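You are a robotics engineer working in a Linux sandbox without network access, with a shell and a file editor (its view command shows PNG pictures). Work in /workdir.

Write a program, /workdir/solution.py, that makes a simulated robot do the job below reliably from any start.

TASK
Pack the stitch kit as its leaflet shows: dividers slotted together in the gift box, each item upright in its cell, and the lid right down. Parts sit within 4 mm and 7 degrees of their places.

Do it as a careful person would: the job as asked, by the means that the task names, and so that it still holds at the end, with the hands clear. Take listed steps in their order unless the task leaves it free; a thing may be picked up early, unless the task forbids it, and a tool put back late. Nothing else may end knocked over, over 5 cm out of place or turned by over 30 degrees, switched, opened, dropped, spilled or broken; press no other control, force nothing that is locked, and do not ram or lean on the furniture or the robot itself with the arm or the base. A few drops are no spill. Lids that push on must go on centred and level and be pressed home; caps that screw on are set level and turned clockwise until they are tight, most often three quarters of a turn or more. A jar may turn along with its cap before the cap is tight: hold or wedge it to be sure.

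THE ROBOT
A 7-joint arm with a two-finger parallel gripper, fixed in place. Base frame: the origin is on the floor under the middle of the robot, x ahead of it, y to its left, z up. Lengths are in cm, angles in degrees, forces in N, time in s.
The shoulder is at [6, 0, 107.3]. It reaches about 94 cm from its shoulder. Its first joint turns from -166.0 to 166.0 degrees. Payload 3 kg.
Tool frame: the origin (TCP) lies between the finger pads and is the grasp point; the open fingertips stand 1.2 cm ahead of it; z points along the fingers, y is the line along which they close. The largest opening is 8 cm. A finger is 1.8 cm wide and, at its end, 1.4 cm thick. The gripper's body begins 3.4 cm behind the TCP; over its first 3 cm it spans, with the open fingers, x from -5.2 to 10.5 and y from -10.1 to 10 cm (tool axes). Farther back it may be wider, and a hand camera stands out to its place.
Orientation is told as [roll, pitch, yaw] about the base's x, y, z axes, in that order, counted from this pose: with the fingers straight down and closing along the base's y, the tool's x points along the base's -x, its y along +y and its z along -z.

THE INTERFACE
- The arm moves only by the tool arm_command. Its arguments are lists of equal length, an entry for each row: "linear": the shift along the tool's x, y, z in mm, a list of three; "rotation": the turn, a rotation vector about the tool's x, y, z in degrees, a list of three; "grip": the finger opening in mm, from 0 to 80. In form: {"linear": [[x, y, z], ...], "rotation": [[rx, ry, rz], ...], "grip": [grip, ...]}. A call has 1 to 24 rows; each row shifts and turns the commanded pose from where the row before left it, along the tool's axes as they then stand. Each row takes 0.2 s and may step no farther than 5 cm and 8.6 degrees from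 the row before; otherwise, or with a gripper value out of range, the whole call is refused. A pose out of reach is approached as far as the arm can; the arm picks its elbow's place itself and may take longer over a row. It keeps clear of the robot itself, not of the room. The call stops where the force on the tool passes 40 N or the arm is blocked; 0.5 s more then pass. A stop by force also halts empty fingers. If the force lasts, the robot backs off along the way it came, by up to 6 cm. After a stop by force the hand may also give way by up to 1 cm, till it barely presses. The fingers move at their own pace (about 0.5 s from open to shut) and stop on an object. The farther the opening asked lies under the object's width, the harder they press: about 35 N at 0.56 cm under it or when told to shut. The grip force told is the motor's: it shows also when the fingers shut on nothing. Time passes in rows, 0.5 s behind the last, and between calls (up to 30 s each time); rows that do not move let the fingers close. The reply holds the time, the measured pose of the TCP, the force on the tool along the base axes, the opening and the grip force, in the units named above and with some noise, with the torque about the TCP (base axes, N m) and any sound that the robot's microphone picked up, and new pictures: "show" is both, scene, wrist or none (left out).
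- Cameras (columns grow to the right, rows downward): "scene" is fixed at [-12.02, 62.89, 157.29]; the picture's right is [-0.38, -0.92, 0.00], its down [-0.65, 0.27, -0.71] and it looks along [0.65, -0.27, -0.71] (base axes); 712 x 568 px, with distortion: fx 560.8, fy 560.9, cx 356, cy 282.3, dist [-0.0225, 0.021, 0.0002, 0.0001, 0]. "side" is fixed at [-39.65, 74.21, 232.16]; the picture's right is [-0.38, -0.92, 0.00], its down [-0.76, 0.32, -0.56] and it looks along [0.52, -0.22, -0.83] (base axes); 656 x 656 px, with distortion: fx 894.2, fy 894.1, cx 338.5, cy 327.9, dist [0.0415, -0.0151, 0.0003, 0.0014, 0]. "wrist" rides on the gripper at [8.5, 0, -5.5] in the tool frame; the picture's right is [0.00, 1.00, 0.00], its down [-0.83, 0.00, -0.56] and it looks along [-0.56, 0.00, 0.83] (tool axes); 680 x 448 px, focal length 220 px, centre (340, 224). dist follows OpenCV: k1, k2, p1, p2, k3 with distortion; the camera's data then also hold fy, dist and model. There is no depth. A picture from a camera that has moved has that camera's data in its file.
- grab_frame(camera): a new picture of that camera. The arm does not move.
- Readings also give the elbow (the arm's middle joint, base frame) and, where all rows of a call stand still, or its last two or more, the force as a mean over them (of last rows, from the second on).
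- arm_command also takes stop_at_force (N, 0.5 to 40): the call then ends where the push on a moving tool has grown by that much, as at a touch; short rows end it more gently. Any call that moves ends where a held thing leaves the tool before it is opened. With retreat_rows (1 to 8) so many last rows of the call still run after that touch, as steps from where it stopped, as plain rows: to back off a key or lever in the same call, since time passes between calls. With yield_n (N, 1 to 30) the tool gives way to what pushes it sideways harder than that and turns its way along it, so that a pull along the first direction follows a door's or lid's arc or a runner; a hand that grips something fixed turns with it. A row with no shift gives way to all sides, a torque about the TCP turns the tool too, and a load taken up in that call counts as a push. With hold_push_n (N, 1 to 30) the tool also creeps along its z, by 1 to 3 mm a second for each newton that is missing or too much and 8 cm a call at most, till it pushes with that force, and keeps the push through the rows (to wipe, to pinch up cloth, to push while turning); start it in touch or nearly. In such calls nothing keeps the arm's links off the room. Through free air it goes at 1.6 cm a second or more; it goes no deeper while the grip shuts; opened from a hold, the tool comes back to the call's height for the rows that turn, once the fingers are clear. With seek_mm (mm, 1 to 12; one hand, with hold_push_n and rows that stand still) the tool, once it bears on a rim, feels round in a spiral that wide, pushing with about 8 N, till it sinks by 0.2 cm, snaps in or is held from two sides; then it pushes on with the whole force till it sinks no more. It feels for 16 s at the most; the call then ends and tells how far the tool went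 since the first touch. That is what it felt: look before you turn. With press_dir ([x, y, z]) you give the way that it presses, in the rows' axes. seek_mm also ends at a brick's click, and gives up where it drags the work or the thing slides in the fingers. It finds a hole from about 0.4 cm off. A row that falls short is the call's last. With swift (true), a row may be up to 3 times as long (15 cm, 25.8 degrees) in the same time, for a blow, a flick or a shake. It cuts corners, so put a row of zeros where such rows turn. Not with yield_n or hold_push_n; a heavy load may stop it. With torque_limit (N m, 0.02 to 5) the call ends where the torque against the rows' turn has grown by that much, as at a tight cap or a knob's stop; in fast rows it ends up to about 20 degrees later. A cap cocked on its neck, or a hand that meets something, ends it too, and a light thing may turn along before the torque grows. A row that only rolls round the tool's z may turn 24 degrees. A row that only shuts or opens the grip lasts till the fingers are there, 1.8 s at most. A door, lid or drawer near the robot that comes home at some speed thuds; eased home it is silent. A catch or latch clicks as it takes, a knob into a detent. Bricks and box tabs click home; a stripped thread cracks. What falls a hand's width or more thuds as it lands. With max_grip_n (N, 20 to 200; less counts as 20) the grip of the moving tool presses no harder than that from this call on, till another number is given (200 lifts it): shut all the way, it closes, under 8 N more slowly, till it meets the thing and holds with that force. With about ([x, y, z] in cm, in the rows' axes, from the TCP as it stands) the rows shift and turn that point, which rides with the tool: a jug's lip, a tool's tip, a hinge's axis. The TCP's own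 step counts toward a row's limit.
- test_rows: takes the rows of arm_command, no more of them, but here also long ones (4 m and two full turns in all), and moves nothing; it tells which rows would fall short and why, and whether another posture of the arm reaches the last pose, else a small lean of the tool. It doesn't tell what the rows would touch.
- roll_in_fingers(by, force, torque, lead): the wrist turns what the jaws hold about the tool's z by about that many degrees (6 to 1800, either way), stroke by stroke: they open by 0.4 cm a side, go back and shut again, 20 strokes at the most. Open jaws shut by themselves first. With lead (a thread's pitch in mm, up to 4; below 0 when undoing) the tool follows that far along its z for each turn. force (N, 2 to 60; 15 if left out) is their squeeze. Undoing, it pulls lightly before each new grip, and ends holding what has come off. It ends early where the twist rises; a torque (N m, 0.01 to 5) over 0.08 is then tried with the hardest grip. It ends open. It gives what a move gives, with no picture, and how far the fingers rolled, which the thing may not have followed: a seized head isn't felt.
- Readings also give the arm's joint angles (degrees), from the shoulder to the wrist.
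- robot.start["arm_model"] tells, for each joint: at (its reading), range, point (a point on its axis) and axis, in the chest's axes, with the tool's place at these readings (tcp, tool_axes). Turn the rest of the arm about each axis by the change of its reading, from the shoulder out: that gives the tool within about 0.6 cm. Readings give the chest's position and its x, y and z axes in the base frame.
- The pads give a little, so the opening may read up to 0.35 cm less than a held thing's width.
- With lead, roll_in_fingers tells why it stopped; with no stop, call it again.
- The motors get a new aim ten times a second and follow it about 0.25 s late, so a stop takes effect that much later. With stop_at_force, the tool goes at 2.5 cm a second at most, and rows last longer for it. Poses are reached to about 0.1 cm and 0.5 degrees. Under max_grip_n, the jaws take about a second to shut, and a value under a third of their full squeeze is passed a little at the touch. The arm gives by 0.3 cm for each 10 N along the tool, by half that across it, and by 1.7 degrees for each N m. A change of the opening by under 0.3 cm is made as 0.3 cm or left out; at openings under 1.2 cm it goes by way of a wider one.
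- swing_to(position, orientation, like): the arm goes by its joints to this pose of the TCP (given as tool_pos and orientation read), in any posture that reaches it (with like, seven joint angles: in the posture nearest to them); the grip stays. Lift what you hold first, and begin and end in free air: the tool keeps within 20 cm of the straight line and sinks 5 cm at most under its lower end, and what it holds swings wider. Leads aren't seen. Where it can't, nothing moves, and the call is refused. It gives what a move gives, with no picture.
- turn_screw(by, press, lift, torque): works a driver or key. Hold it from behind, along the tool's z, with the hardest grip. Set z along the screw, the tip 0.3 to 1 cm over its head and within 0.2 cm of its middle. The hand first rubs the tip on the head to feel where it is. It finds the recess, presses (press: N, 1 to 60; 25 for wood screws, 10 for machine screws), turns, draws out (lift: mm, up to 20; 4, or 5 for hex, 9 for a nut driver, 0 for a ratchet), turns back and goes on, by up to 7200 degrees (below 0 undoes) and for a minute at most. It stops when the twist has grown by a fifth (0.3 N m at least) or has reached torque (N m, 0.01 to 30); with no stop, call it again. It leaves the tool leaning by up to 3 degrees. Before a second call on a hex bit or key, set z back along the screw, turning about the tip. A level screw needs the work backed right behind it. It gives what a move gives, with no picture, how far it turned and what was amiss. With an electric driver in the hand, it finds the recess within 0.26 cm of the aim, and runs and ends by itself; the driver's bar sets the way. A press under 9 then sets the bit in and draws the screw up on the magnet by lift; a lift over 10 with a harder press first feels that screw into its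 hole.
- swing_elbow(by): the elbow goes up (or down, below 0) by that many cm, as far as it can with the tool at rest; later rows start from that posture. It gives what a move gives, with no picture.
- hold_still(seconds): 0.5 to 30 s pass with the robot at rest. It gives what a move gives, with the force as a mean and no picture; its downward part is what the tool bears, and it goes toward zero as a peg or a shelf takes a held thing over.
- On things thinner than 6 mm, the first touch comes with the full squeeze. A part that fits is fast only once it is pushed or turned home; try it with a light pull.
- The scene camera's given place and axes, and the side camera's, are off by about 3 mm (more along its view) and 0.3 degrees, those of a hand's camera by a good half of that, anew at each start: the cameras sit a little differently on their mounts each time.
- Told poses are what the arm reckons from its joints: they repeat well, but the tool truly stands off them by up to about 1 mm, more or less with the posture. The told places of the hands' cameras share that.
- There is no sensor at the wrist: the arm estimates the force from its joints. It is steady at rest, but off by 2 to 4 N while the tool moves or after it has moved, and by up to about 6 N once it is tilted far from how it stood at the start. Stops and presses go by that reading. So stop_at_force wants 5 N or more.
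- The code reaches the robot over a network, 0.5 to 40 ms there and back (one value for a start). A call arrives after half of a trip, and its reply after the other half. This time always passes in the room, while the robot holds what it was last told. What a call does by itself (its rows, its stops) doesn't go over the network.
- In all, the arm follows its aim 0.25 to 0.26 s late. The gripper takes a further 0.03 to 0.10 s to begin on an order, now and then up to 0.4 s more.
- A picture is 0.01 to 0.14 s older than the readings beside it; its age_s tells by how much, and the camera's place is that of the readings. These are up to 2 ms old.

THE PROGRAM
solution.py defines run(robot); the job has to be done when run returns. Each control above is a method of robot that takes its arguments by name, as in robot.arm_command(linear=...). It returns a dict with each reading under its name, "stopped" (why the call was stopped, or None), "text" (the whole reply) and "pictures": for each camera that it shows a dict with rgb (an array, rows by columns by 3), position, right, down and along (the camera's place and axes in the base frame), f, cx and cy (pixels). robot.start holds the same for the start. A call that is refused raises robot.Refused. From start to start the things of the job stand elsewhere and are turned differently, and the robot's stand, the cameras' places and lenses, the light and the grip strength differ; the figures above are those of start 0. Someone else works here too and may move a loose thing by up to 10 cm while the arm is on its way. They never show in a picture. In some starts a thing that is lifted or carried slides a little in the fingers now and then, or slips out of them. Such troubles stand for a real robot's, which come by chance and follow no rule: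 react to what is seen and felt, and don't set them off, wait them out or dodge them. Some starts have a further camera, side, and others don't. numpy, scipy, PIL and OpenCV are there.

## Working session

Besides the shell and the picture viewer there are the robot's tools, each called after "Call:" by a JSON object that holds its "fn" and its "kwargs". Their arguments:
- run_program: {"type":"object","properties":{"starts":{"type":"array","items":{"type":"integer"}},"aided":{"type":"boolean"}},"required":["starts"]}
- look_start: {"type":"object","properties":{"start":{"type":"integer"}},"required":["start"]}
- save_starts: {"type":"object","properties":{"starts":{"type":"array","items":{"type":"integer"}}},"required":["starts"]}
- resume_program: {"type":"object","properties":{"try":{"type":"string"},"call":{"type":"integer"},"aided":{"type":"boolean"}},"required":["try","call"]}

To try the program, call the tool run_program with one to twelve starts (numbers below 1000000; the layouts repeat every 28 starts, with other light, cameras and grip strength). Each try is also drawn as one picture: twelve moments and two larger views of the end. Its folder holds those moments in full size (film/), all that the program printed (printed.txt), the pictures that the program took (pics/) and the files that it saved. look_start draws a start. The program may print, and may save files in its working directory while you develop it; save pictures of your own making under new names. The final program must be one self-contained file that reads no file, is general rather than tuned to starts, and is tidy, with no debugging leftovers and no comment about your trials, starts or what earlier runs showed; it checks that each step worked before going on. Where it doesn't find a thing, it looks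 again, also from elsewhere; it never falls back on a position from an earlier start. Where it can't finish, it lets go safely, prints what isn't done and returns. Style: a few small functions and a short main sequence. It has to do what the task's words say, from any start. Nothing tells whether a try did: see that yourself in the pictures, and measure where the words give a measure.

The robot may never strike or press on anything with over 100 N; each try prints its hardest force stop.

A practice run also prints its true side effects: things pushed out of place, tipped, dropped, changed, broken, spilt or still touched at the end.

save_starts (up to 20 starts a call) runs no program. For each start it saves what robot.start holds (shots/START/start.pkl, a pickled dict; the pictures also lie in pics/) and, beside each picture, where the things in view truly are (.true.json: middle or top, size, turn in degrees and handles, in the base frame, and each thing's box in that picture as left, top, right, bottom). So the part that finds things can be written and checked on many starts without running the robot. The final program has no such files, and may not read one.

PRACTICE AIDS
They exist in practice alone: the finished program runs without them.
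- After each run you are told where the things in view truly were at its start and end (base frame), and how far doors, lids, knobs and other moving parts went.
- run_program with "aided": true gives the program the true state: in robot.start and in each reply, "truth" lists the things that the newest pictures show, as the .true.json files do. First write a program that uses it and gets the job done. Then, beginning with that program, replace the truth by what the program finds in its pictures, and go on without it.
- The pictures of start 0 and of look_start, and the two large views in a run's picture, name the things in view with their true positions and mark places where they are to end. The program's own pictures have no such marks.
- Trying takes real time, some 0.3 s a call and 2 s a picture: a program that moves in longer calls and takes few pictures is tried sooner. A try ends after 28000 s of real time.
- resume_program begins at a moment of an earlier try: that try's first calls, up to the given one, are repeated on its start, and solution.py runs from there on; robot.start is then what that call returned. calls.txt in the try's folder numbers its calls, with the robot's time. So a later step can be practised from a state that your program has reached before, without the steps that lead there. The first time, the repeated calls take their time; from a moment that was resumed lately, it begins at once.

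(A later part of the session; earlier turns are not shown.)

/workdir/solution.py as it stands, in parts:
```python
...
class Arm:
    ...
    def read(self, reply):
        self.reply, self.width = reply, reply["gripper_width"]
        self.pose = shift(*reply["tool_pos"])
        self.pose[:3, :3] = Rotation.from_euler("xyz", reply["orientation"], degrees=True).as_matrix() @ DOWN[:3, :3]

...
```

```bash
cd /workdir && cat src/50_arm.py src/60_moves.py
```

```text
# ---------------------------------------------------------------- the arm

DOWN = turn(Y, 180)
CAMERA_MOUNT = shift(8.5, 0, -5.5) @ turn(Y, -34.22) @ turn(Z, 90)
TIP = 1.2    # the fingertips stand this far ahead of the TCP
FINGER_HULLS = [corners((-0.9, 0.9), (0, 1.4), (-0.55, 1.0)),
                np.vstack([corners((-0.9, 0.9), (0.8, 1.4), [-0.55]), corners((-1.05, 1.05), (1.0, 2.65), [-2.3])]),
                corners((-1.05, 1.05), (0, 2.65), (-3.5, -2.3))]
PALM_HULL = corners((-2, 2), (-10.2, 10.2), (-5, -3.4))
FINGER = np.vstack([corners(span(-0.9, 0.9, 0.3), span(0, 1.4, 0.28), [TIP]),
                    *(corners(span(-x, x, 0.6), (y - 1.4, y), [z]) for x, y, z in (
                        (0.9, 1.4, 0.6), (0.9, 1.4, 0), (0.9, 1.4, -0.55), (0.95, 1.7, -1), (1, 2, -1.4),
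                        (1, 2.3, -1.85), (1.05, 2.65, -2.3), (1.05, 2.65, -3)))])
# the rest of the hand as balls: x, y, z and radius
BALLS = np.vstack([np.insert(points, 3, radius, axis=1) for points, radius in (
    (corners((-1.2, 1.2), span(-9.4, 9.4, 1.2), [-4.4]), 1.1), (corners([0], span(-7.5, 7.5, 2.5), [-7.5]), 3.2),
    (corners((-4.6, -3), span(-3, 3, 1.5), [-4.7]), 0.8), (corners((6, 8, 9.8), (-1.6, 0, 1.6), [-4.8]), 0.8),
    (corners([10], (-1, 1), [-6.5]), 1.5), (corners([0], [0], span(-27, -11, 4)), 5.8))])
WRIST_RADIUS = 7


def hand_points(opening):
    """The hand as balls in the tool frame: their middles and radii."""
    finger = FINGER + opening / 2 * Y
    return np.vstack([finger, finger * (1, -1, 1), BALLS[:, :3]]), np.concatenate([np.zeros(2 * len(finger)), BALLS[:, 3]])


def hand_pose(point, yaw, lean=(0, 0, 0)):
    """The tool pointing down with the camera looking along yaw, then leant by a rotation vector."""
    return shift(*point) @ turn(lean) @ turn(Z, yaw) @ DOWN


def yaw_and_lean(pose):
    """The inverse of hand_pose, with the yaw in the range over which the wrist turns."""
    lean = swing(-Z, pose[:3, 2])
    middle = heading(spot(pose) - SHOULDER) + 45
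    yaw = heading((inv(lean) @ pose @ DOWN)[:3, 0])
    return (yaw - middle + 180) % 360 - 180 + middle, rotation_vector(lean)


def wrist_of(poses):
    """Where the wrist joint is: behind the tool, and beside its axis towards the shoulder."""
    axis = poses[..., :3, 2]
    behind = spot(poses) - 20.7 * axis
    inward = SHOULDER - behind
    return behind + 8.8 * unit(inward - (inward * axis).sum(-1, keepdims=True) * axis)


def in_reach(poses):
    """Whether the arm need not stretch fully, nor turn its last joint to the end."""
    axis, across = poses[..., :3, 2], poses[..., :3, 0]
    looking = across[..., 2:] * axis / (axis[..., 2:] - 1.001) - across
    twist = (heading(looking.T) - heading((wrist_of(poses) - SHOULDER).T) - 45 + 180) % 360 - 180
    return (norm(wrist_of(poses) - SHOULDER, axis=-1) < 70.7) & (np.abs(twist) < 138) & (axis[..., 2] < -0.4)


def path_between(start, goal, step):
    """Poses from start to goal, near enough to each other for one row each."""
    a, b = (np.hstack([spot(pose), *yaw_and_lean(pose)]) for pose in (start, goal))
    count = int(max(norm((b - a)[:3]) / step, (abs(b[3] - a[3]) + norm((b - a)[4:])) / 8.2)) + 1
    return [hand_pose(p[:3], p[3], p[4:]) for p in np.linspace(a, b, count + 1)[1:]]


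def backed(hand, distance):
    """The hand drawn back upward, along its pads."""
    return shift(*distance * unit(Z - hand[2, 1] * hand[:3, 1])) @ hand


class Arm:
    """Moves the tool to poses in the base frame and takes calibrated wrist pictures."""

    def __init__(self, robot):
        self.robot, self.grip, self.mount, self.gains = robot, 8.0, CAMERA_MOUNT, None
        self.read(robot.start)
        self.aim = self.pose
        self.bias = spot(self.pose - told_camera(robot.start["pictures"]["wrist"]) @ inv(CAMERA_MOUNT))

    def read(self, reply):
        self.reply, self.width = reply, reply["gripper_width"]
        self.pose = shift(*reply["tool_pos"])
        self.pose[:3, :3] = Rotation.from_euler("xyz", reply["orientation"], degrees=True).as_matrix() @ DOWN[:3, :3]

    def move(self, *goals, grip=None, step=4.5, rest=0, show="none", **options):
        """Go through the goals; returns whether the last was reached without a stop."""
        self.grip = self.grip if grip is None else float(np.clip(grip, 0, 8))
        poses = [self.aim]
        for goal in goals:
            poses += path_between(poses[-1], goal, step)
        rows = [inv(a) @ b for a, b in zip(poses, poses[1:])] + [np.eye(4)] * rest
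        for first in range(0, len(rows), 24):
            chunk = rows[first:first + 24]
            self.read(self.robot.arm_command(
                linear=[(10 * spot(row)).tolist() for row in chunk],
                rotation=[rotation_vector(row).tolist() for row in chunk], grip=[10 * self.grip] * len(chunk),
                show=show if first + 24 >= len(rows) else "none", **options))
            if self.reply["stopped"] or any(key.startswith("out of reach") for key in self.reply):
                self.aim = self.pose
                return False
        self.aim = poses[-1]
        return True

        self.move(grip=opening, rest=3)

    def trim(self, goal, step=1.0, **options):
        """Go to a goal nearby, making up for half of what the tool stands off its aim; the rest is passing friction."""
        off = inv(self.aim) @ self.pose
        self.aim = self.aim @ shift(*spot(off) / 2) @ turn(rotation_vector(off), 0.5)
        return self.move(goal, step=step, rest=2, **options)

    def touch(self, goal, force=8, heights=(0,)):
        """Go slowly to some heights over a goal in turn and stop at a touch; returns how far the tool is above it."""
        for height in heights:
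            if not self.trim(shift(z=height) @ goal, 0.4, stop_at_force=force):
                break
        return self.pose[2, 3] - goal[2, 3]

    def look(self, *goals, grip=None):
        """Go through the goals, come to rest and take a wrist picture."""
        self.move(*goals, grip=grip, rest=2, show="wrist")
        if "wrist" not in (self.reply.get("pictures") or {}):
            self.move(rest=1, show="wrist")
        picture = self.reply["pictures"]["wrist"]
        self.pose = shift(*self.bias) @ told_camera(picture) @ inv(CAMERA_MOUNT)
        view = View(picture, self.pose @ self.mount, self.gains)
        fingers = [(hull + self.width / 2 * Y) * (1, side, 1) for hull in FINGER_HULLS for side in (-1, 1)]
        for hull in [PALM_HULL, *fingers]:
            view.free[view.covered(apply(self.pose, hull), 4)] = 0
        return view

    def calibrate(self):
        """Find how the camera sits on the hand from where the open pads show; returns whether they showed well."""
        self.move(grip=8, rest=3, show="wrist")
        view = View(self.reply["pictures"]["wrist"], CAMERA_MOUNT)
        score, seen_at = fit([view], Pads(self.width), np.eye(4), (0.3, 0.3, 0.3, 0.1, 0.1, 0.15), (12, 9, 6, 4, 3, 2, 2))
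        note("calibrated", score, pv(seen_at))
        self.mount = inv(seen_at) @ CAMERA_MOUNT
        return score > 0.85


# ---------------------------------------------------------------- looking, carrying and taking hold

SURVEY = [(-36, -3, 20), (-30, -13, 10), (-15, -3, 20), (2, -3, 20), (13, -11, 10), (25, -3, 20)]    # over the mat: x, y, lean
PLAY = 0.8    # how much wider than a thing the fingers open
IN_FINGERS = np.array([0.3, 0.02, 0.3, 0.1, 4, 0.1])


class Hold(NamedTuple):
    """A way to take a part: the hand's pose in the part's frame, and the part's width there."""
    grip: np.ndarray
    width: float


def grip_at(point, slant=0):
    """The hand in a part's frame: at a point, closing along y, its camera raised by a slant about y."""
    return shift(*point) @ turn(Y, slant) @ DOWN


class Worker:
    """The arm at the bench. load is the part in the fingers, and hold how it is held."""

    def __init__(self, robot):
        self.arm, self.bench = Arm(robot), Bench()
        self.load = self.hold = self.taken_from = None
        self.blocked = []

    def room(self, hands, opening, *but):
        """For each hand pose, its least distance from the things; far below zero if it is out of reach or blocked."""
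        room, usable = np.full(len(hands), -99.0), in_reach(hands)
        for blocked in self.blocked[-3:]:
            usable &= (norm(spot(hands - blocked), axis=1) > 0.4) | (np.abs(hands[:, :3, 1] @ blocked[:3, 1]) < 0.95)
        points, radii = hand_points(min(opening, 8))
        points = np.concatenate([apply(hands[usable], points), wrist_of(hands[usable])[:, None]], axis=1)
        room[usable] = (self.bench.clearance(points, self.load, *but) - [*radii, WRIST_RADIUS]).min(1)
        return room

    def first_free(self, hands, opening, margin, *but):
        """The index of the first of some hand poses that leaves a margin, or None."""
        for first in range(0, len(hands), 40):
            free = self.room(hands[first:first + 40], opening, *but) > margin
            if free.any():
                return first + free.argmax()
        return None

    def raised(self, hand):
        """The hand pose, lifted till the hand and its load clear the box."""
        points, radii = hand_points(self.arm.grip)
        lowest = min(apply(hand, points)[:, 2] - radii)
        for hull in self.load.hulls() if self.load else ():
            lowest = min(lowest, *apply(hand @ inv(self.hold.grip), hull)[:, 2])
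        return shift(z=max(0, self.bench.box.pose[2, 3] + 1.5 - lowest)) @ hand

    def route(self, goal):
        """Poses that lead to a goal: clear of the leaflet, and with an item round the box rather than over it."""
        def cost(route):
            hands = np.array([hand for a, b in zip(route, route[1:]) for hand in path_between(a, b, 2)])
            room = self.room(hands[::2], self.arm.grip)
            over_box = self.bench.in_box(spot(hands), 2).sum() * isinstance(self.load, Item)
            return len(hands) + 6 * over_box - 100 * room[room > -99].min(initial=1) + 5 * (room == -99).sum()

        start, end, box = self.raised(self.arm.aim), self.raised(goal), self.bench.box.pose
        first, last = local(box, spot(start))[0], local(box, spot(end))[0]
        ways = [[], [(first, -18)], [(last, -18)], [(first, -18), (last, -18)]]
        if isinstance(self.load, Item):
            ways += [[*corner, (last, y)] for x in (-14, 14) for y in (-9, 9) for corner in ([], [(x, y)], [(x, -y), (x, y)])]
        routes = [[start, *(shift(*(box @ (x, y, 0, 1) - end[:, 3])[:2]) @ end for x, y in way), end] for way in ways]
        return min(routes, key=cost) + [goal]

    def look(self, hand):
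        view = self.arm.look(*self.route(hand), grip=None if self.load else 8)
        return view.without([self.carried()] if self.holding() else [])

    def look_down(self, point, height, lean=0):
        """A picture from above a point, or from as near there as the hand can get."""
        ahead, inward = heading(self.bench.box.pose[:3, 1]), unit((SHOULDER - point) * (1, 1, 0))
        turns = np.array([turn(Z, ahead + yaw) @ turn(Y, lean - less) @ DOWN @ shift(*-spot(CAMERA_MOUNT))
                          for less in (0, 15) for yaw in (0, 45, -45, 90, -80, 135, 170)])
        hands = placed(point + height * Z + np.outer((2, 5, 8, 13, 20), inward), turns)
        index = self.first_free(hands, 8, 1)
        if index is None:
            raise Unfinished("the camera cannot be brought over the bench")
        return self.look(hands[index])

    def survey_views(self, aside=(0, 0)):
        """Pictures of the whole bench."""
        bench = self.bench
        frame = bench.box.pose if bench.mat.pose is None else bench.mat.pose @ shift(z=Box.height)
        return [self.look_down(spot(frame @ shift(x, y) @ shift(*aside)), 23, lean) for x, y, lean in SURVEY]

    def look_for(self, part):
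        """Survey the bench, from other places each time, till a part is found; take in what else has moved."""
        bench = self.bench
        for aside in ((4, -3), (-5, -6), (0, 4)):
            views = self.survey_views(aside)
            seen = bench.follow(views, bench.box)
            bench.survey(views, [other for other in bench.parts if other not in (*bench.packed, self.load)])
            if seen and part.pose is not None:
                return
        raise Unfinished(f"the {part.name} cannot be found")

    def measure(self, part, plan):
        """Look at a part from where it will be taken, till it is where it was thought to be; returns the plan's hold."""
        for _ in range(6):
            if part.pose is None:
                self.look_for(part)
            before, hold = part.pose, plan(self, part)
            views = [self.look(backed(part.pose @ hold.grip, 6))] if hold else []
            if not views or self.bench.confirm(views, part)[0] < 0.9 * SURE:
                views.append(self.look_down(spot(before), 14))
            hold = self.bench.follow(views, part) and plan(self, part)
            if not hold:
                part.pose = None
            elif norm(spot(part.pose - before)) < 0.8:
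                return hold
        raise Unfinished(f"the fingers cannot get at the {part.name}")

    def take(self, part, plan):
        """Take hold of a part in the way that a plan gives, and lift it; returns whether that worked."""
        arm, hold = self.arm, self.measure(part, plan)
        hand, opening = part.pose @ hold.grip, hold.width + PLAY
        near = norm(spot(backed(hand, 6) - arm.aim)) < 1.5 and norm(rotation_vector(inv(hand) @ arm.aim)) < 12
        arm.move(*([] if near else self.route(backed(hand, 6))), backed(hand, 4.5), grip=opening, rest=2)
        short = arm.touch(hand, 10)
        note("take", part.name, short, pv(hold.grip @ DOWN), pv(hand))
        if short < 0.35:
            return self.lift(part, hold)
        self.blocked.append(hand)
        self.withdraw(opening)
        return False

    def lift(self, part, hold):
        """Shut the fingers on a part and lift it; returns whether they hold it."""
        arm, pose = self.arm, part.pose
        arm.set_grip(0)
        miss = inv(pose @ hold.grip) @ arm.pose
        miss = shift(miss[0, 3], 0, miss[2, 3]) @ turn(Y, rotation_vector(miss)[1])
        self.load, self.hold, self.taken_from, self.blocked = part, Hold(hold.grip @ miss, hold.width), pose, []
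        note("closed", self.arm.width)
        if not self.holding():
            part.pose = pose
            self.withdraw(hold.width + PLAY)
            return False
        arm.move(shift(z=3.5) @ arm.aim, step=1.2)
        return self.holding()

    def withdraw(self, opening):
        """Open the fingers and draw them off."""
        self.arm.set_grip(opening)
        self.arm.move(backed(self.arm.aim, 3), step=1)

    def holding(self):
        """Whether the load is between the fingers; if it is not, it has to be looked for."""
        if self.load and not max(0.1, self.hold.width - 0.7) < self.arm.width < self.hold.width + 0.2:
            note("LOST", self.load.name)
            self.load.pose = self.load = None
        return self.load is not None

    def carried(self):
        self.load.pose = self.arm.pose @ inv(self.hold.grip)
        return self.load

    def gauge(self, view):
        """Measure how the load sits in the fingers. An item has slid only if that fits the picture clearly better."""
        part, pose, least = self.load, self.carried().pose, FOUND
        if isinstance(part, Item):
            least = 1.4 * fit([view], part, pose, IN_FINGERS / 6)[0]
            score, pose = refit([view], part, climb([view], part, pose[None], IN_FINGERS)[0], IN_FINGERS)
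        elif isinstance(part, Divider):
            score, pose = fit([view], part, pose, (0.3, 0.05, 0.05, 0, 0.5, 0.5), (9, 6, 4, 3, 2, 2))
        else:
            starts = pose @ np.array([turn(axis, angle) for axis in (X, Y) for angle in (0, -5, 5)])
            starts[3] = climb([view], part, pose[None], ASKEW)[0]
            score, pose = best(fit([view], part, start, ASKEW / 2, (24, 16, 12, 9, 6, 4, 3, 2, 2)) for start in starts)
        note("held", part.name, least, score, pv(inv(part.pose) @ pose), "SLID" if score > least and isinstance(part, Item) else "")
        if score > least:
            self.hold = Hold(inv(pose) @ self.arm.pose, self.hold.width)

    def look_with_load(self, *goals):
        """A picture at the last of some hand poses, without the load; None if the load has slipped out."""
        view = self.arm.look(*goals)
        if not self.holding():
            return None
        self.gauge(view)
        return view.without([self.carried()])

    def box_unmoved(self, view, slack):
        """Measure the box in a picture; returns whether it is where it was thought to be."""
        box, before = self.bench.box, self.bench.box.pose
        seen = view is not None and self.bench.follow([view], box)
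        return seen and norm(apply(box.pose - before, corners(*np.outer((10, 3, 0), (-1, 1)))), axis=1).max() < slack

    def bring(self, place):
        """Carry the load to the hand pose by the box that place gives; returns whether it is still held."""
        for attempt in range(6):
            if attempt in (2, 4):
                self.look_for(self.bench.box)
            if self.box_unmoved(self.look_with_load(*self.route(place())), 0.7) or not self.load:
                return self.load is not None
        raise Unfinished("the box cannot be seen well")

    def let_go(self, extra):
        """Open the fingers by a little and draw them off; the part is taken to be where it was held."""
        self.carried()
        self.load = None
        self.withdraw(self.arm.width + extra)

    def put_down(self, poses=np.zeros((0, 4, 4))):
        """Set the load down at the first of some poses that leaves the hand room, or else where it came from.

        Returns whether it got to one of the poses.
        """
        index = self.first_free(poses @ self.hold.grip, self.hold.width + 1.5, 0.3, self.bench.mat)
        pose = self.taken_from if index is None else poses[index]
        if self.look_with_load(*self.route(shift(z=3) @ pose @ self.hold.grip)) is None:
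            return False
        short = self.arm.touch(pose @ self.hold.grip, 6, (1.3, -0.2))
        note("put down", self.load.name, short, index, pv(pose))
        self.let_go(1.2)
        return index is not None
```

```bash
cd /workdir && cat src/70_job.py; cat dev_tail.py; cat mk.sh xp.sh
```

```text
# ---------------------------------------------------------------- the steps of the job

SLANTS = (0, -8, 8, -16, 16)
END_FOR_END = yaws(180, 360)


def look_round(worker):
    """Find the box in the room's cameras, then everything on the bench in the wrist camera."""
    arm, bench = worker.arm, worker.bench
    room_views = ([View(arm.robot.grab_frame(camera="scene")["pictures"]["scene"])] for _ in range(2))
    own_views = ([arm.look(turn(Z, yaw) @ hand_pose((50, 0, 118), 0))] for yaw in (45, 0, -45, 90))
    if not any(bench.spot_box(views, 80 * Z, 100, [0]) for views in itertools.chain(room_views, own_views)):
        raise Unfinished("the box cannot be found")
    for x in (0, -12, 12):
        arm.move(bench.box.pose @ hand_pose((x, -8, 17), 90, (-20, 0, 0)))
        if arm.calibrate():
            break
    views = worker.survey_views()
    if not bench.spot_box(views, spot(bench.box.pose), 12.5, (-3, 0, 3)):
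        raise Unfinished("the box cannot be found")
    beside_box = apply(bench.box.pose, corners((-22, -19, -16, 16), span(-12, 10, 2), [-Box.height]))
    arm.gains = grey_gains(np.concatenate([view.colours_at(beside_box) for view in views]))
    for view in views:
        view.balance(arm.gains)
    bench.spot_furniture(views)
    note("box", pv(bench.box.pose), "mat", pv(inv(bench.box.pose) @ bench.mat.pose), bench.mat.half, "leaflet", pv(inv(bench.box.pose) @ bench.leaflet.pose), arm.gains)
    bench.survey(views, bench.parts)
    bench.stands = [Stand(divider) for divider in bench.dividers if divider.pose is not None]


def inspect(worker, part, slack):
    """Look down at a part's seat and measure the part there; returns its pose in the seat's frame, or None."""
    bench = worker.bench
    view = worker.look_down(spot(bench.seat(part) @ shift(y=3 * isinstance(part, Divider))), 14)
    bench.follow([view], bench.box)
    views = bench.apart([view], part)
    score, pose = refit(views, part, bench.seat(part), slack)
    if score < SURE:
        score, pose = best([(score, pose), bench.find(views, part)], 1.15)
    note("inspect", part.name, score, pv(inv(bench.seat(part)) @ pose))
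    if score < FOUND:
        part.pose = None
        return None
    bench.update(part, pose)
    return inv(bench.seat(part)) @ part.pose


def seats_within_reach(worker, part, hold):
    """The seat of a divider or the lid, either way round, if the hand can bring it there."""
    seats = worker.bench.seat(part) @ END_FOR_END
    rooms = worker.room(seats @ hold.grip, hold.width + 1, part)
    return seats[(rooms > 0) & in_reach(seats @ turn(Z, 22 * isinstance(part, Divider)) @ hold.grip)]


def hand_at_seat(worker, offset):
    """The hand pose that holds the divider or lid at an offset from its seat."""
    seats = seats_within_reach(worker, worker.load, worker.hold)
    if not len(seats):
        raise Unfinished("the box is out of reach")
    return seats[0] @ offset @ worker.hold.grip


def first_hold(worker, part, options, margin, *but):
    """Of some grips and widths, the first that leaves the hand a margin, at whichever end of the part leaves more."""
    for grip, width in options:
        grips = END_FOR_END @ grip
        rooms = worker.room(part.pose @ grips, width + PLAY, *but)
        if rooms.max() > margin and len(seats_within_reach(worker, part, Hold(grip, width))):
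            return Hold(grips[rooms.argmax()], width)
    return None


def divider_plan(worker, divider):
    """The long divider is held in the middle, a short one beside its slot, and a fallen one by its edges."""
    offsets = (0, 2.6, -2.6) if divider.half_length > 6 else (2.6, -2.6)
    if tilt_of(divider.pose) < 45:
        options = [(grip_at((offset, 0, 1.3), slant), divider.thickness) for slant in SLANTS for offset in offsets]
        return first_hold(worker, divider, options, 0.1, divider)
    upward = swing(Z, np.sign(divider.pose[2, 1]) * Y)
    grips = np.array([upward @ end @ turn(X, roll) @ grip_at((offset, 0, 1.05 + abs(roll) / 25 + abs(slant) / 70), slant)
                      for roll in (0, 15, -15) for slant in (0, -12, 12) for offset in (0, 1, -1, 2, -2, 3, -3)
                      for end in END_FOR_END])
    index = worker.first_free(divider.pose @ grips, 3 + PLAY, -0.1, divider)
    return None if index is None else Hold(grips[index], 3)


def stand_up(worker):
    """Lay the held divider so that its top juts out over the mat's front edge, tip it up on one pad and grip it."""
    arm, bench, divider = worker.arm, worker.bench, worker.load
    front, half = bench.mat.sides()[2]
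    flat = turn(X, 90) @ END_FOR_END[int(worker.hold.grip[1, 2] > 0)]
    poses = front @ placed(corners(sorted(span(12 - half, half - 12, 2), key=abs), [0.5], [0.15]), flat[None])
    body = corners(span(-divider.half_length, divider.half_length, 1), [0], (-1.5, 0, 1.5))
    if not worker.put_down(poses[bench.clearance(apply(poses, body), divider, bench.mat).min(1) > 1.5]):
        return False
    if not bench.follow([worker.look_down(spot(divider.pose), 14)], divider):
        return False
    offset = 0 if divider.half_length > 6 else 2.6
    frame = shift(*spot(divider.pose)) @ turn(Z, heading(divider.pose[:3, 2]) + 90) @ shift(0, 1.5, -0.15)
    divider.pose = frame @ turn(X, 30) @ shift(0, 0.15, 1.5)
    grips = END_FOR_END @ grip_at((offset, 0, 1.3))
    hold = Hold(grips[worker.room(divider.pose @ grips, 2.2, divider).argmax()], divider.thickness)

    def hand(raised, depth, gap):
        edge = spot(frame @ turn(X, 90 - raised) @ shift(z=3)) - spot(frame @ turn(X, 30) @ shift(z=3))
        return shift(*edge) @ divider.pose @ shift(0, gap - 0.15, 1.4 - depth) @ hold.grip

    arm.move(*worker.route(hand(0, -3, 0.7)), grip=2.2, rest=2)
    arm.trim(hand(0, 0.45, 0.7), 0.5)
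    arm.move(*(hand(raised, 0.45, 1.1) for raised in range(0, 61, 5)), hand(60, 1.4, 1.1), step=0.3, rest=1)
    arm.move(hand(60, 1.4, 0.5), grip=1.3, rest=1)
    return worker.lift(divider, hold)


def slot_in(worker):
    """Lower the held divider askew between the walls, square it, and push it down; returns whether it got there."""
    def hand(height, yaw=0):
        return hand_at_seat(worker, shift(z=height) @ turn(Z, yaw))

    def long_stands(view):
        """Measure the long divider under a short one; if it has fallen over, it has to be packed again."""
        if crossing and bench.follow([view], long) and tilt_of(long.pose) > 20:
            bench.packed.remove(long)
        return not crossing or long in bench.packed

    arm, bench, divider, long = worker.arm, worker.bench, worker.load, worker.bench.dividers[0]
    crossing = divider is not long
    entered, stages = (3.8, (3.2, 2.5, 1.8, 1.1, -0.2)) if crossing else (2.6, (1.3, 0.5, -0.2))
    if not worker.bring(lambda: hand(5.4, 22)) or arm.touch(hand(entered, 22)) > 0.25:
        return False
    view = worker.look_with_load(hand(entered), hand(entered - 0.25))
    if not (worker.box_unmoved(view, 1) and long_stands(view)):
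        return False
    aside = crossing * np.clip(local(long.pose, spot(bench.seat(divider)))[1], -0.25, 0.25)
    goal = shift(*-aside * long.pose[:3, 1]) @ hand(0)
    left = arm.touch(goal, 8, stages)
    if 0.25 < left < 1.5:
        left = arm.touch(goal, 18, [-0.2])
    note("slot", left, aside, pv(inv(goal) @ arm.pose))
    if len(bench.packed) == 1 and not ((view := worker.look_with_load()) and long_stands(view)):
        return False
    return left < 0.4


def place_divider(worker, divider):
    if not worker.take(divider, divider_plan) or worker.hold.width > 1 and not stand_up(worker):
        return
    if slot_in(worker):
        worker.let_go(1.0)
    elif worker.holding():
        worker.arm.move(shift(z=3) @ worker.arm.aim, step=1)
        worker.put_down()


def divider_seated(worker, divider):
    error = inspect(worker, divider, (0.2, 0.2, 0.1, 1, 0.5, 1))
    return error is not None and norm(spot(error)) < 0.35 and tilt_of(error) < 5


def release_pose(worker, item, grip):
    """The lowest hand pose over an item's seat at which the fingers can open.

    None unless the item is held by just its top, as the fingers cannot follow it into its cell.
    """
    if apply(grip, FINGER)[:, 2].min() < item.half_height - 1.25 or grip[2, 2] > -0.95:
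        return None
    turns = np.array([turn(Z, yaw - heading(grip[:3, 1])) for yaw in (180, 90, 270, 0)])
    hands = worker.bench.seat(item) @ placed(np.outer(span(0.1, 3, 0.1), Z), turns) @ grip
    index = worker.first_free(hands, item.thickness + 0.8, 0.25, item)
    return None if index is None else hands[index]


def standing_tilt(item, grip):
    """How nearly upright an item that is held so can be set down before the hand meets the ground."""
    points, radii = hand_points(item.thickness + 1.5)
    away = turn(Z, heading(grip[:3, 2]) + 180)
    for tilt in (0, 6, 12, 18, 24):
        pose = item.resting(-tilt) @ inv(away)
        if min(apply(pose @ grip, points)[:, 2] - radii) > 0.35:
            return tilt, pose
    return None, None


def item_grips(worker, item):
    """Pairs of cost and grip: by the top, or else so that the item can be stood on the mat, or at least moved."""
    tilt, small = tilt_of(item.pose), item.radius < 1
    for slant in SLANTS[:1 if small else None] if tilt < 4 else ():
        grip = grip_at((0, 0, item.half_height + TIP - (0.95 if small else 0.7)), slant)
        if release_pose(worker, item, grip) is not None:
            yield abs(slant) / 4, grip
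    for slant, rise, back in itertools.product(range(-132, 133, 6), (0, 0.5, 1), (0, 0.5, 1)):
        grip = grip_at((0, 0, rise * (item.half_height - 0.4)), slant) @ shift(z=-back)
        if abs(abs(slant) - tilt) < 60:
            left = standing_tilt(item, grip)[0]
            yield 10 + (60 + abs(abs(slant) - 90) if left is None else left + abs(slant) / 6) + 3 * (rise + back), grip


def item_plan(worker, item):
    """The grip of least cost that leaves room for the fingers, turned about the item's axis as suits best."""
    spins = yaws(180 if tilt_of(item.pose) > 45 else 15, 360)
    least, spin, hold = np.inf, np.eye(4), None
    for cost, grip in sorted(item_grips(worker, item), key=lambda option: option[0]):
        if cost < least:
            hands = item.pose @ spins @ grip
            rooms = worker.room(hands, item.thickness + PLAY, item)
            index = np.argmax(np.minimum(rooms, 0.6) - 0.05 * hands[:, :2, 0] @ unit(spot(item.pose) - SHOULDER)[:2])
            cost += 40 * max(0.25 - rooms[index], 0)
            if rooms[index] > 0 and cost < least:
                least, spin, hold = cost, spins[index], Hold(grip, item.thickness)
    note("plan", item.name, least)
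    item.pose = item.pose @ spin
    return hold


def park(worker):
    """Stand the held item on a free spot of the mat; if the grip does not allow that, lay it there."""
    bench, item = worker.bench, worker.load
    tilt, pose = standing_tilt(item, worker.hold.grip)
    if tilt is None:
        pose = item.resting(item.lying) @ turn(Z, 180 - heading(worker.hold.grip[:3, 2] * (-1, -1, 1)))
    points = bench.grid(2, -6)
    free = np.minimum(bench.clearance(points + 1.5 * Z, item, bench.mat), 8) * ~bench.in_box(points)
    points = points[np.argsort(np.abs(norm(points - SHOULDER, axis=1) - 66) / 10 - free)[:20:2]]
    hand_yaw = yaw_and_lean(pose @ worker.hold.grip)[0]
    ahead = heading(SHOULDER - points[0]) if tilt is None else heading(points[0] - SHOULDER) - hand_yaw
    turns = np.array([turn(Z, ahead + yaw) for yaw in (0, 30, -30, 60, -60, 90, -90, 130, 170)])
    if worker.put_down(placed(points, turns @ pose)):
        rest = item.resting(item.lying if tilt is None else 0)
        bench.update(item, shift(*bench.ground(spot(item.pose)[None])[0]) @ turn(Z, heading(item.pose[:3, 2])) @ rest)


def drop_in(worker):
    """Lower the held item into its cell as far as the fingers go, and let it down; returns whether it did."""
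    arm, item = worker.arm, worker.load

    def hand():
        pose = release_pose(worker, item, worker.hold.grip)
        return worker.raised(arm.aim) if pose is None else pose

    if release_pose(worker, item, worker.hold.grip) is None or not worker.bring(lambda: worker.raised(hand())):
        return False
    arm.trim(worker.raised(hand()))
    short = arm.touch(hand())
    note("drop", item.name, short, pv(inv(worker.bench.seat(item)) @ worker.carried().pose))
    if short < 0.4 and release_pose(worker, item, worker.hold.grip) is not None:
        worker.let_go(0.5)
        return True
    arm.move(worker.raised(arm.aim), step=1)
    return False


def place_item(worker, item):
    if worker.take(item, item_plan) and not drop_in(worker) and worker.holding():
        park(worker)


def nudge(worker, item):
    """Slide an item to its seat with the shut fingertips on its top."""
    arm, bench = worker.arm, worker.bench
    way = spot(bench.seat(item) - item.pose) * (1, 1, 0)
    start = shift(*spot(item.pose) - 0.5 * way + (item.half_height + TIP) * Z)
    hands = start @ turn(Z, heading(bench.box.pose[:3, 1])) @ yaws(90, 360) @ DOWN
    hand = hands[np.argmax(np.minimum(worker.room(hands, 0, item), 0.4))]
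    arm.move(*worker.route(shift(z=3) @ hand), grip=0, rest=2)
    if arm.touch(shift(z=-0.3) @ hand, 6) < 0.6:
        arm.move(rest=3, hold_push_n=7)
        arm.trim(shift(*way + 0.1 * unit(way)) @ arm.pose, 0.15, hold_push_n=7)
        note("nudged", way, arm.reply["ft_force"], arm.reply["tool_pos"])
    arm.trim(shift(z=4) @ arm.pose)


def item_seated(worker, item):
    """Whether an item is seen to stand in its cell; one that is off its seat is slid there."""
    for slack in (0.28, 0.28, 0.32, 1.8):
        error = inspect(worker, item, UPRIGHT)
        if error is None or norm(spot(error)) > 1.8 or tilt_of(error) > 7:
            return False
        if norm(spot(error)) < slack:
            return True
        nudge(worker, item)
    return False


def lid_plan(worker, lid):
    """Take the lid by its knot; if it lies too far off for that, lean the hand and take in the near wall too."""
    by_knot = [(grip_at((0, 0, 1.4 + slant / 70), slant), lid.thickness) for slant in (0, 8, 16)]
    by_wall = [(shift(x, -2.66, 1.15) @ turn(X, 15) @ end @ grip_at((0, 0, 0), slant), 7.55)
               for slant in range(0, 33, 8) for x in (0, 0.6, -0.6) for end in END_FOR_END]
    hold = first_hold(worker, lid, by_knot + by_wall, 0.03)
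    note("lid plan", hold and pv(hold.grip @ DOWN))
    return hold


def place_lid(worker, lid):
    """Lower the lid and press it home; where it meets the rim, try a little aside.

    Past the held lid the box shows only at a slant, so it is measured from above beforehand.
    """
    arm, bench, box = worker.arm, worker.bench, worker.bench.box
    bench.follow([worker.look_down(spot(box.pose), 14)], box)
    from_above = box.pose
    if not worker.take(lid, lid_plan):
        return
    for x, y in ((0, 0), (0, 0.2), (0, -0.2), (0.2, 0), (-0.2, 0)):
        if not worker.bring(lambda: shift(*-15 * box.pose[:3, 1]) @ hand_at_seat(worker, shift(z=3.5))):
            return
        if norm(spot(box.pose - from_above)) < 0.6:
            bench.update(box, from_above)
        goal = hand_at_seat(worker, shift(x, y))
        arm.move(shift(z=3.5) @ goal, shift(z=3) @ goal, rest=2)
        left = arm.touch(goal, 10, (2.5, 2.0, -0.5))
        note("lid", left, pv(inv(goal) @ arm.pose))
        if left < 0.7:
            left = arm.touch(goal, 22, [-1.5])
            note("pressed", left)
            worker.let_go(1.2)
            return
        arm.move(shift(z=2.5) @ arm.aim, step=1)
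    worker.put_down()


def lid_seated(worker, lid):
    bench = worker.bench
    view = worker.look_down(spot(bench.box.pose @ shift(y=-8)), 16)
    score, lid.pose = best(fit([view], lid, start, ASKEW / 2, (12, 9, 6, 4, 3, 2, 2)) for start in (lid.pose, bench.seat(lid)))
    error = inv(bench.seat(lid)) @ lid.pose
    note("lid on", score, pv(error))
    return score > FOUND and norm(spot(error)) < 1 and error[2, 3] < 0.3 and tilt_of(error) < 1.5


def pack(worker, parts, place, seated):
    """Place the parts in their order, till each has been seen in its seat."""
    bench = worker.bench
    for _ in range(2 * len(parts) + 12):
        part = next((part for part in parts if part not in bench.packed), None)
        if part is None:
            return
        if part.pose is None:
            worker.look_for(part)
        if norm(spot(part.pose - bench.seat(part))[:2]) < 1.8 and seated(worker, part):
            bench.packed.append(part)
        else:
            place(worker, part)
    raise Unfinished(f"the {part.name} does not go in")


def run(robot):
    worker = Worker(robot)
    bench = worker.bench
    try:
        look_round(worker)
        pack(worker, bench.dividers, place_divider, divider_seated)
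        pack(worker, bench.items, place_item, item_seated)
        pack(worker, [bench.lid], place_lid, lid_seated)
        print("The kit is packed.")
    except Unfinished as trouble:
        if worker.holding():
            worker.put_down()
        print(f"Not finished, as {trouble}. Not packed:", ", ".join(part.name for part in bench.parts if part not in bench.packed))
    worker.arm.move(shift(z=8) @ worker.arm.aim, grip=8)


import pickle as _pk, builtins as _bi
_notes=[]
def note(*a):
    _notes.append(f"[{len(_L.log)-1}] "+" ".join(np.array2string(x,precision=2,suppress_small=True) if isinstance(x,np.ndarray) else f"{x:.2f}" if isinstance(x,(float,np.floating)) else str(x) for x in a))
class _Log:
    def __init__(s,robot):
        s._r=robot; s.start=robot.start; s.Refused=robot.Refused; s.log=[]; s._add('start',{},robot.start)
    def _add(s,n,k,r):
        d={a:b for a,b in r.items() if a!='pictures'}
        d['pictures']={c:{a:b for a,b in p.items() if a!='rgb'} for c,p in (r.get('pictures') or {}).items()}
        s.log.append((n,k,d))
        if r.get('stopped'): _notes.append(f"[{len(s.log)-1}] STOP {r['stopped']} F={r.get('ft_force')} z={r.get('tool_pos')}")
        for a,b in r.items():
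            if a.startswith('out of reach') or 'sound' in a or 'heard' in a: _notes.append(f"[{len(s.log)-1}] {a}: {b}")
    def __getattr__(s,n):
        def f(**k):
            r=getattr(s._r,n)(**k); s._add(n,k,r); return r
        return f
def pv(T): return np.r_[T[:3,3],rotation_vector(T)]
_run=run
def run(robot):
    global _L
    _L=_Log(robot)
    try: _run(_L)
    finally:
        _pk.dump(_L.log,open('log.pkl','wb')); open('notes.txt','w').write("\n".join(_notes)+"\n")
#!/bin/bash
cd /workdir; cat src/*.py > final.py; if [ "$1" = final ]; then sed -e '/^ *note(.*)$/d' final.py > solution.py; else cat final.py dev_tail.py > solution.py; fi
#!/bin/bash
# xp.sh file : solution.py = sources + experiment (which defines run) + logging
cd /workdir; cat src/*.py > final.py; cat final.py $1 dev_tail.py > solution.py
```

```bash
cd /workdir && ./mk.sh && python -c "import ast;ast.parse(open('solution.py').read())" && cat summ.py && ls runs | tail -30
```

```text
import geo,sys,re,numpy as np,glob,os
from solution import *
np.set_printoptions(precision=2,suppress=True,linewidth=160)
def tool(r):
    p=shift(*r['tool_pos']); p[:3,:3]=Rotation.from_euler("xyz",r["orientation"],degrees=True).as_matrix()@DOWN[:3,:3]; return p
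def nums(s): return [float(x) for x in re.findall(r'-?\d+\.\d*',s)]
def match(T,name): return [x for x in T if all(w in x['name'] for w in name.split())]
for d in sorted(sum([[os.path.basename(x) for x in glob.glob(f'runs/{a}*')] for a in sys.argv[1:]],[])):
    L=geo.runlog(d); N=open(f'runs/{d}/notes.txt').read().split('\n'); print('==',d,len(L),'calls',open(f'runs/{d}/printed.txt').read().strip()[-300:])
    T0=L[0][2].get('truth'); out=[]
    for n in N:
        m=re.match(r'\[(\d+)\] +(.*)',n)
        if not m: continue
        i,t=int(m[1]),m[2]; v=nums(t); show=False
        if t.startswith('found'):
            name=re.match(r'found ([a-z ]+) ',t)[1]; show=v[0]<.42 or v[-1]>4
            if T0 and i<12 and len(v)>3 and match(T0,name):
                tb=shift(*T0[0]['centre'])@turn(Z,T0[0]['yaw'])@shift(z=2.3)
                x=min(match(T0,name),key=lambda x:norm(local(tb,np.array(x['centre']))-v[1:4])); e=norm(local(tb,np.array(x['centre']))-v[1:4])
                if e>.6 or abs(x['tilt']-v[-1])>5 or show: show=True; t+=f" ERR {e:.1f} truetilt {x['tilt']}"
        elif t.startswith('follow'): show=v[0]<.3 or norm(v[1:4])>.4
        elif t.startswith('then'): show=v[0]<.3 or norm(v[1:4])>.4
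        elif t.startswith('inspect'): show=v[0]<.35 or norm(v[1:4])>.22
        elif t.startswith('take'): show=abs(v[0])>.2 or abs(v[5])>17; t=t[:t.index(']')+1]
        elif t.startswith('held'): show='SLID' in t
        elif t.startswith('slot'): show=v[0]>.35
        elif t.startswith('drop'): show=abs(v[0])>.2 or v[3]>2.9 or norm(v[4:6])>2
        elif t.startswith('plan'): show=not v or v[0]>5
        elif t.startswith('calibrated'): show=v[0]<.9
        elif t.startswith(('box','closed','mat')): show=False
        elif t.startswith('STOP'): show=not any(q.startswith(f'[{i}] slot') for q in N); t=t[:5]+t[13:62]+t[t.index(' F='):]
        else: show=True
        if show: out.append((i,re.sub(r' +',' ',t).replace('-0. ','0 ').replace(' 0. ',' 0 ')))
    last={}; heldat={}
    for i,(n,k,r) in enumerate(L):
        for x in (r.get('truth') or []) if 'tool_pos' in r else []:
            c=np.array(x['centre']); nm=x['name']
            if 'short' in nm: continue
            l=local(tool(r),c); held=i>12 and r['finger_force']>5 and r['gripper_width']<7 and norm(l)<3.5 and abs(l[1])<.5 and 'box' not in nm
            if held:
                tk=[nums(q) for q in N if ' take ' in q and int(q[1:q.index(']')])<=i][-1]
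                g=shift(*tk[1:4])@turn(tk[4:7])@DOWN; e=l-spot(inv(g))
                if norm(e)>.35 and r['gripper_width']>.1: out.append((i,f"  truth: in hand {nm} off {e} tilt {x['tilt']}"))
                heldat[nm]=i
            elif nm in last and heldat.get(nm,-1)<last[nm][1] and norm(c-last[nm][0])>.25 and ('box' in nm or not(last.get('teal gift box') and norm((c-last['teal gift box'][0])[:2])<10.5)): out.append((i,f"  truth: {nm} moved {c-last[nm][0]} tilt {x['tilt']} yaw {x['yaw']}"))
            last[nm]=(c,i)
    for i,t in sorted(out,key=lambda o:o[0]): print(f' [{i}] {t}')
006_start5
006_start8
007_start20
008_start1
008_start16
008_start19
008_start5
009_start2
009_start3
010_start4
010_start5
010_start7
010_start8
011_start2
011_start3
011_start4
011_start5
012_start0
012_start1
012_start12
012_start4
012_start6
012_start8
013_start4
014_start12
015_start12
016_start4
017_start4
018_start19
019_start19
```

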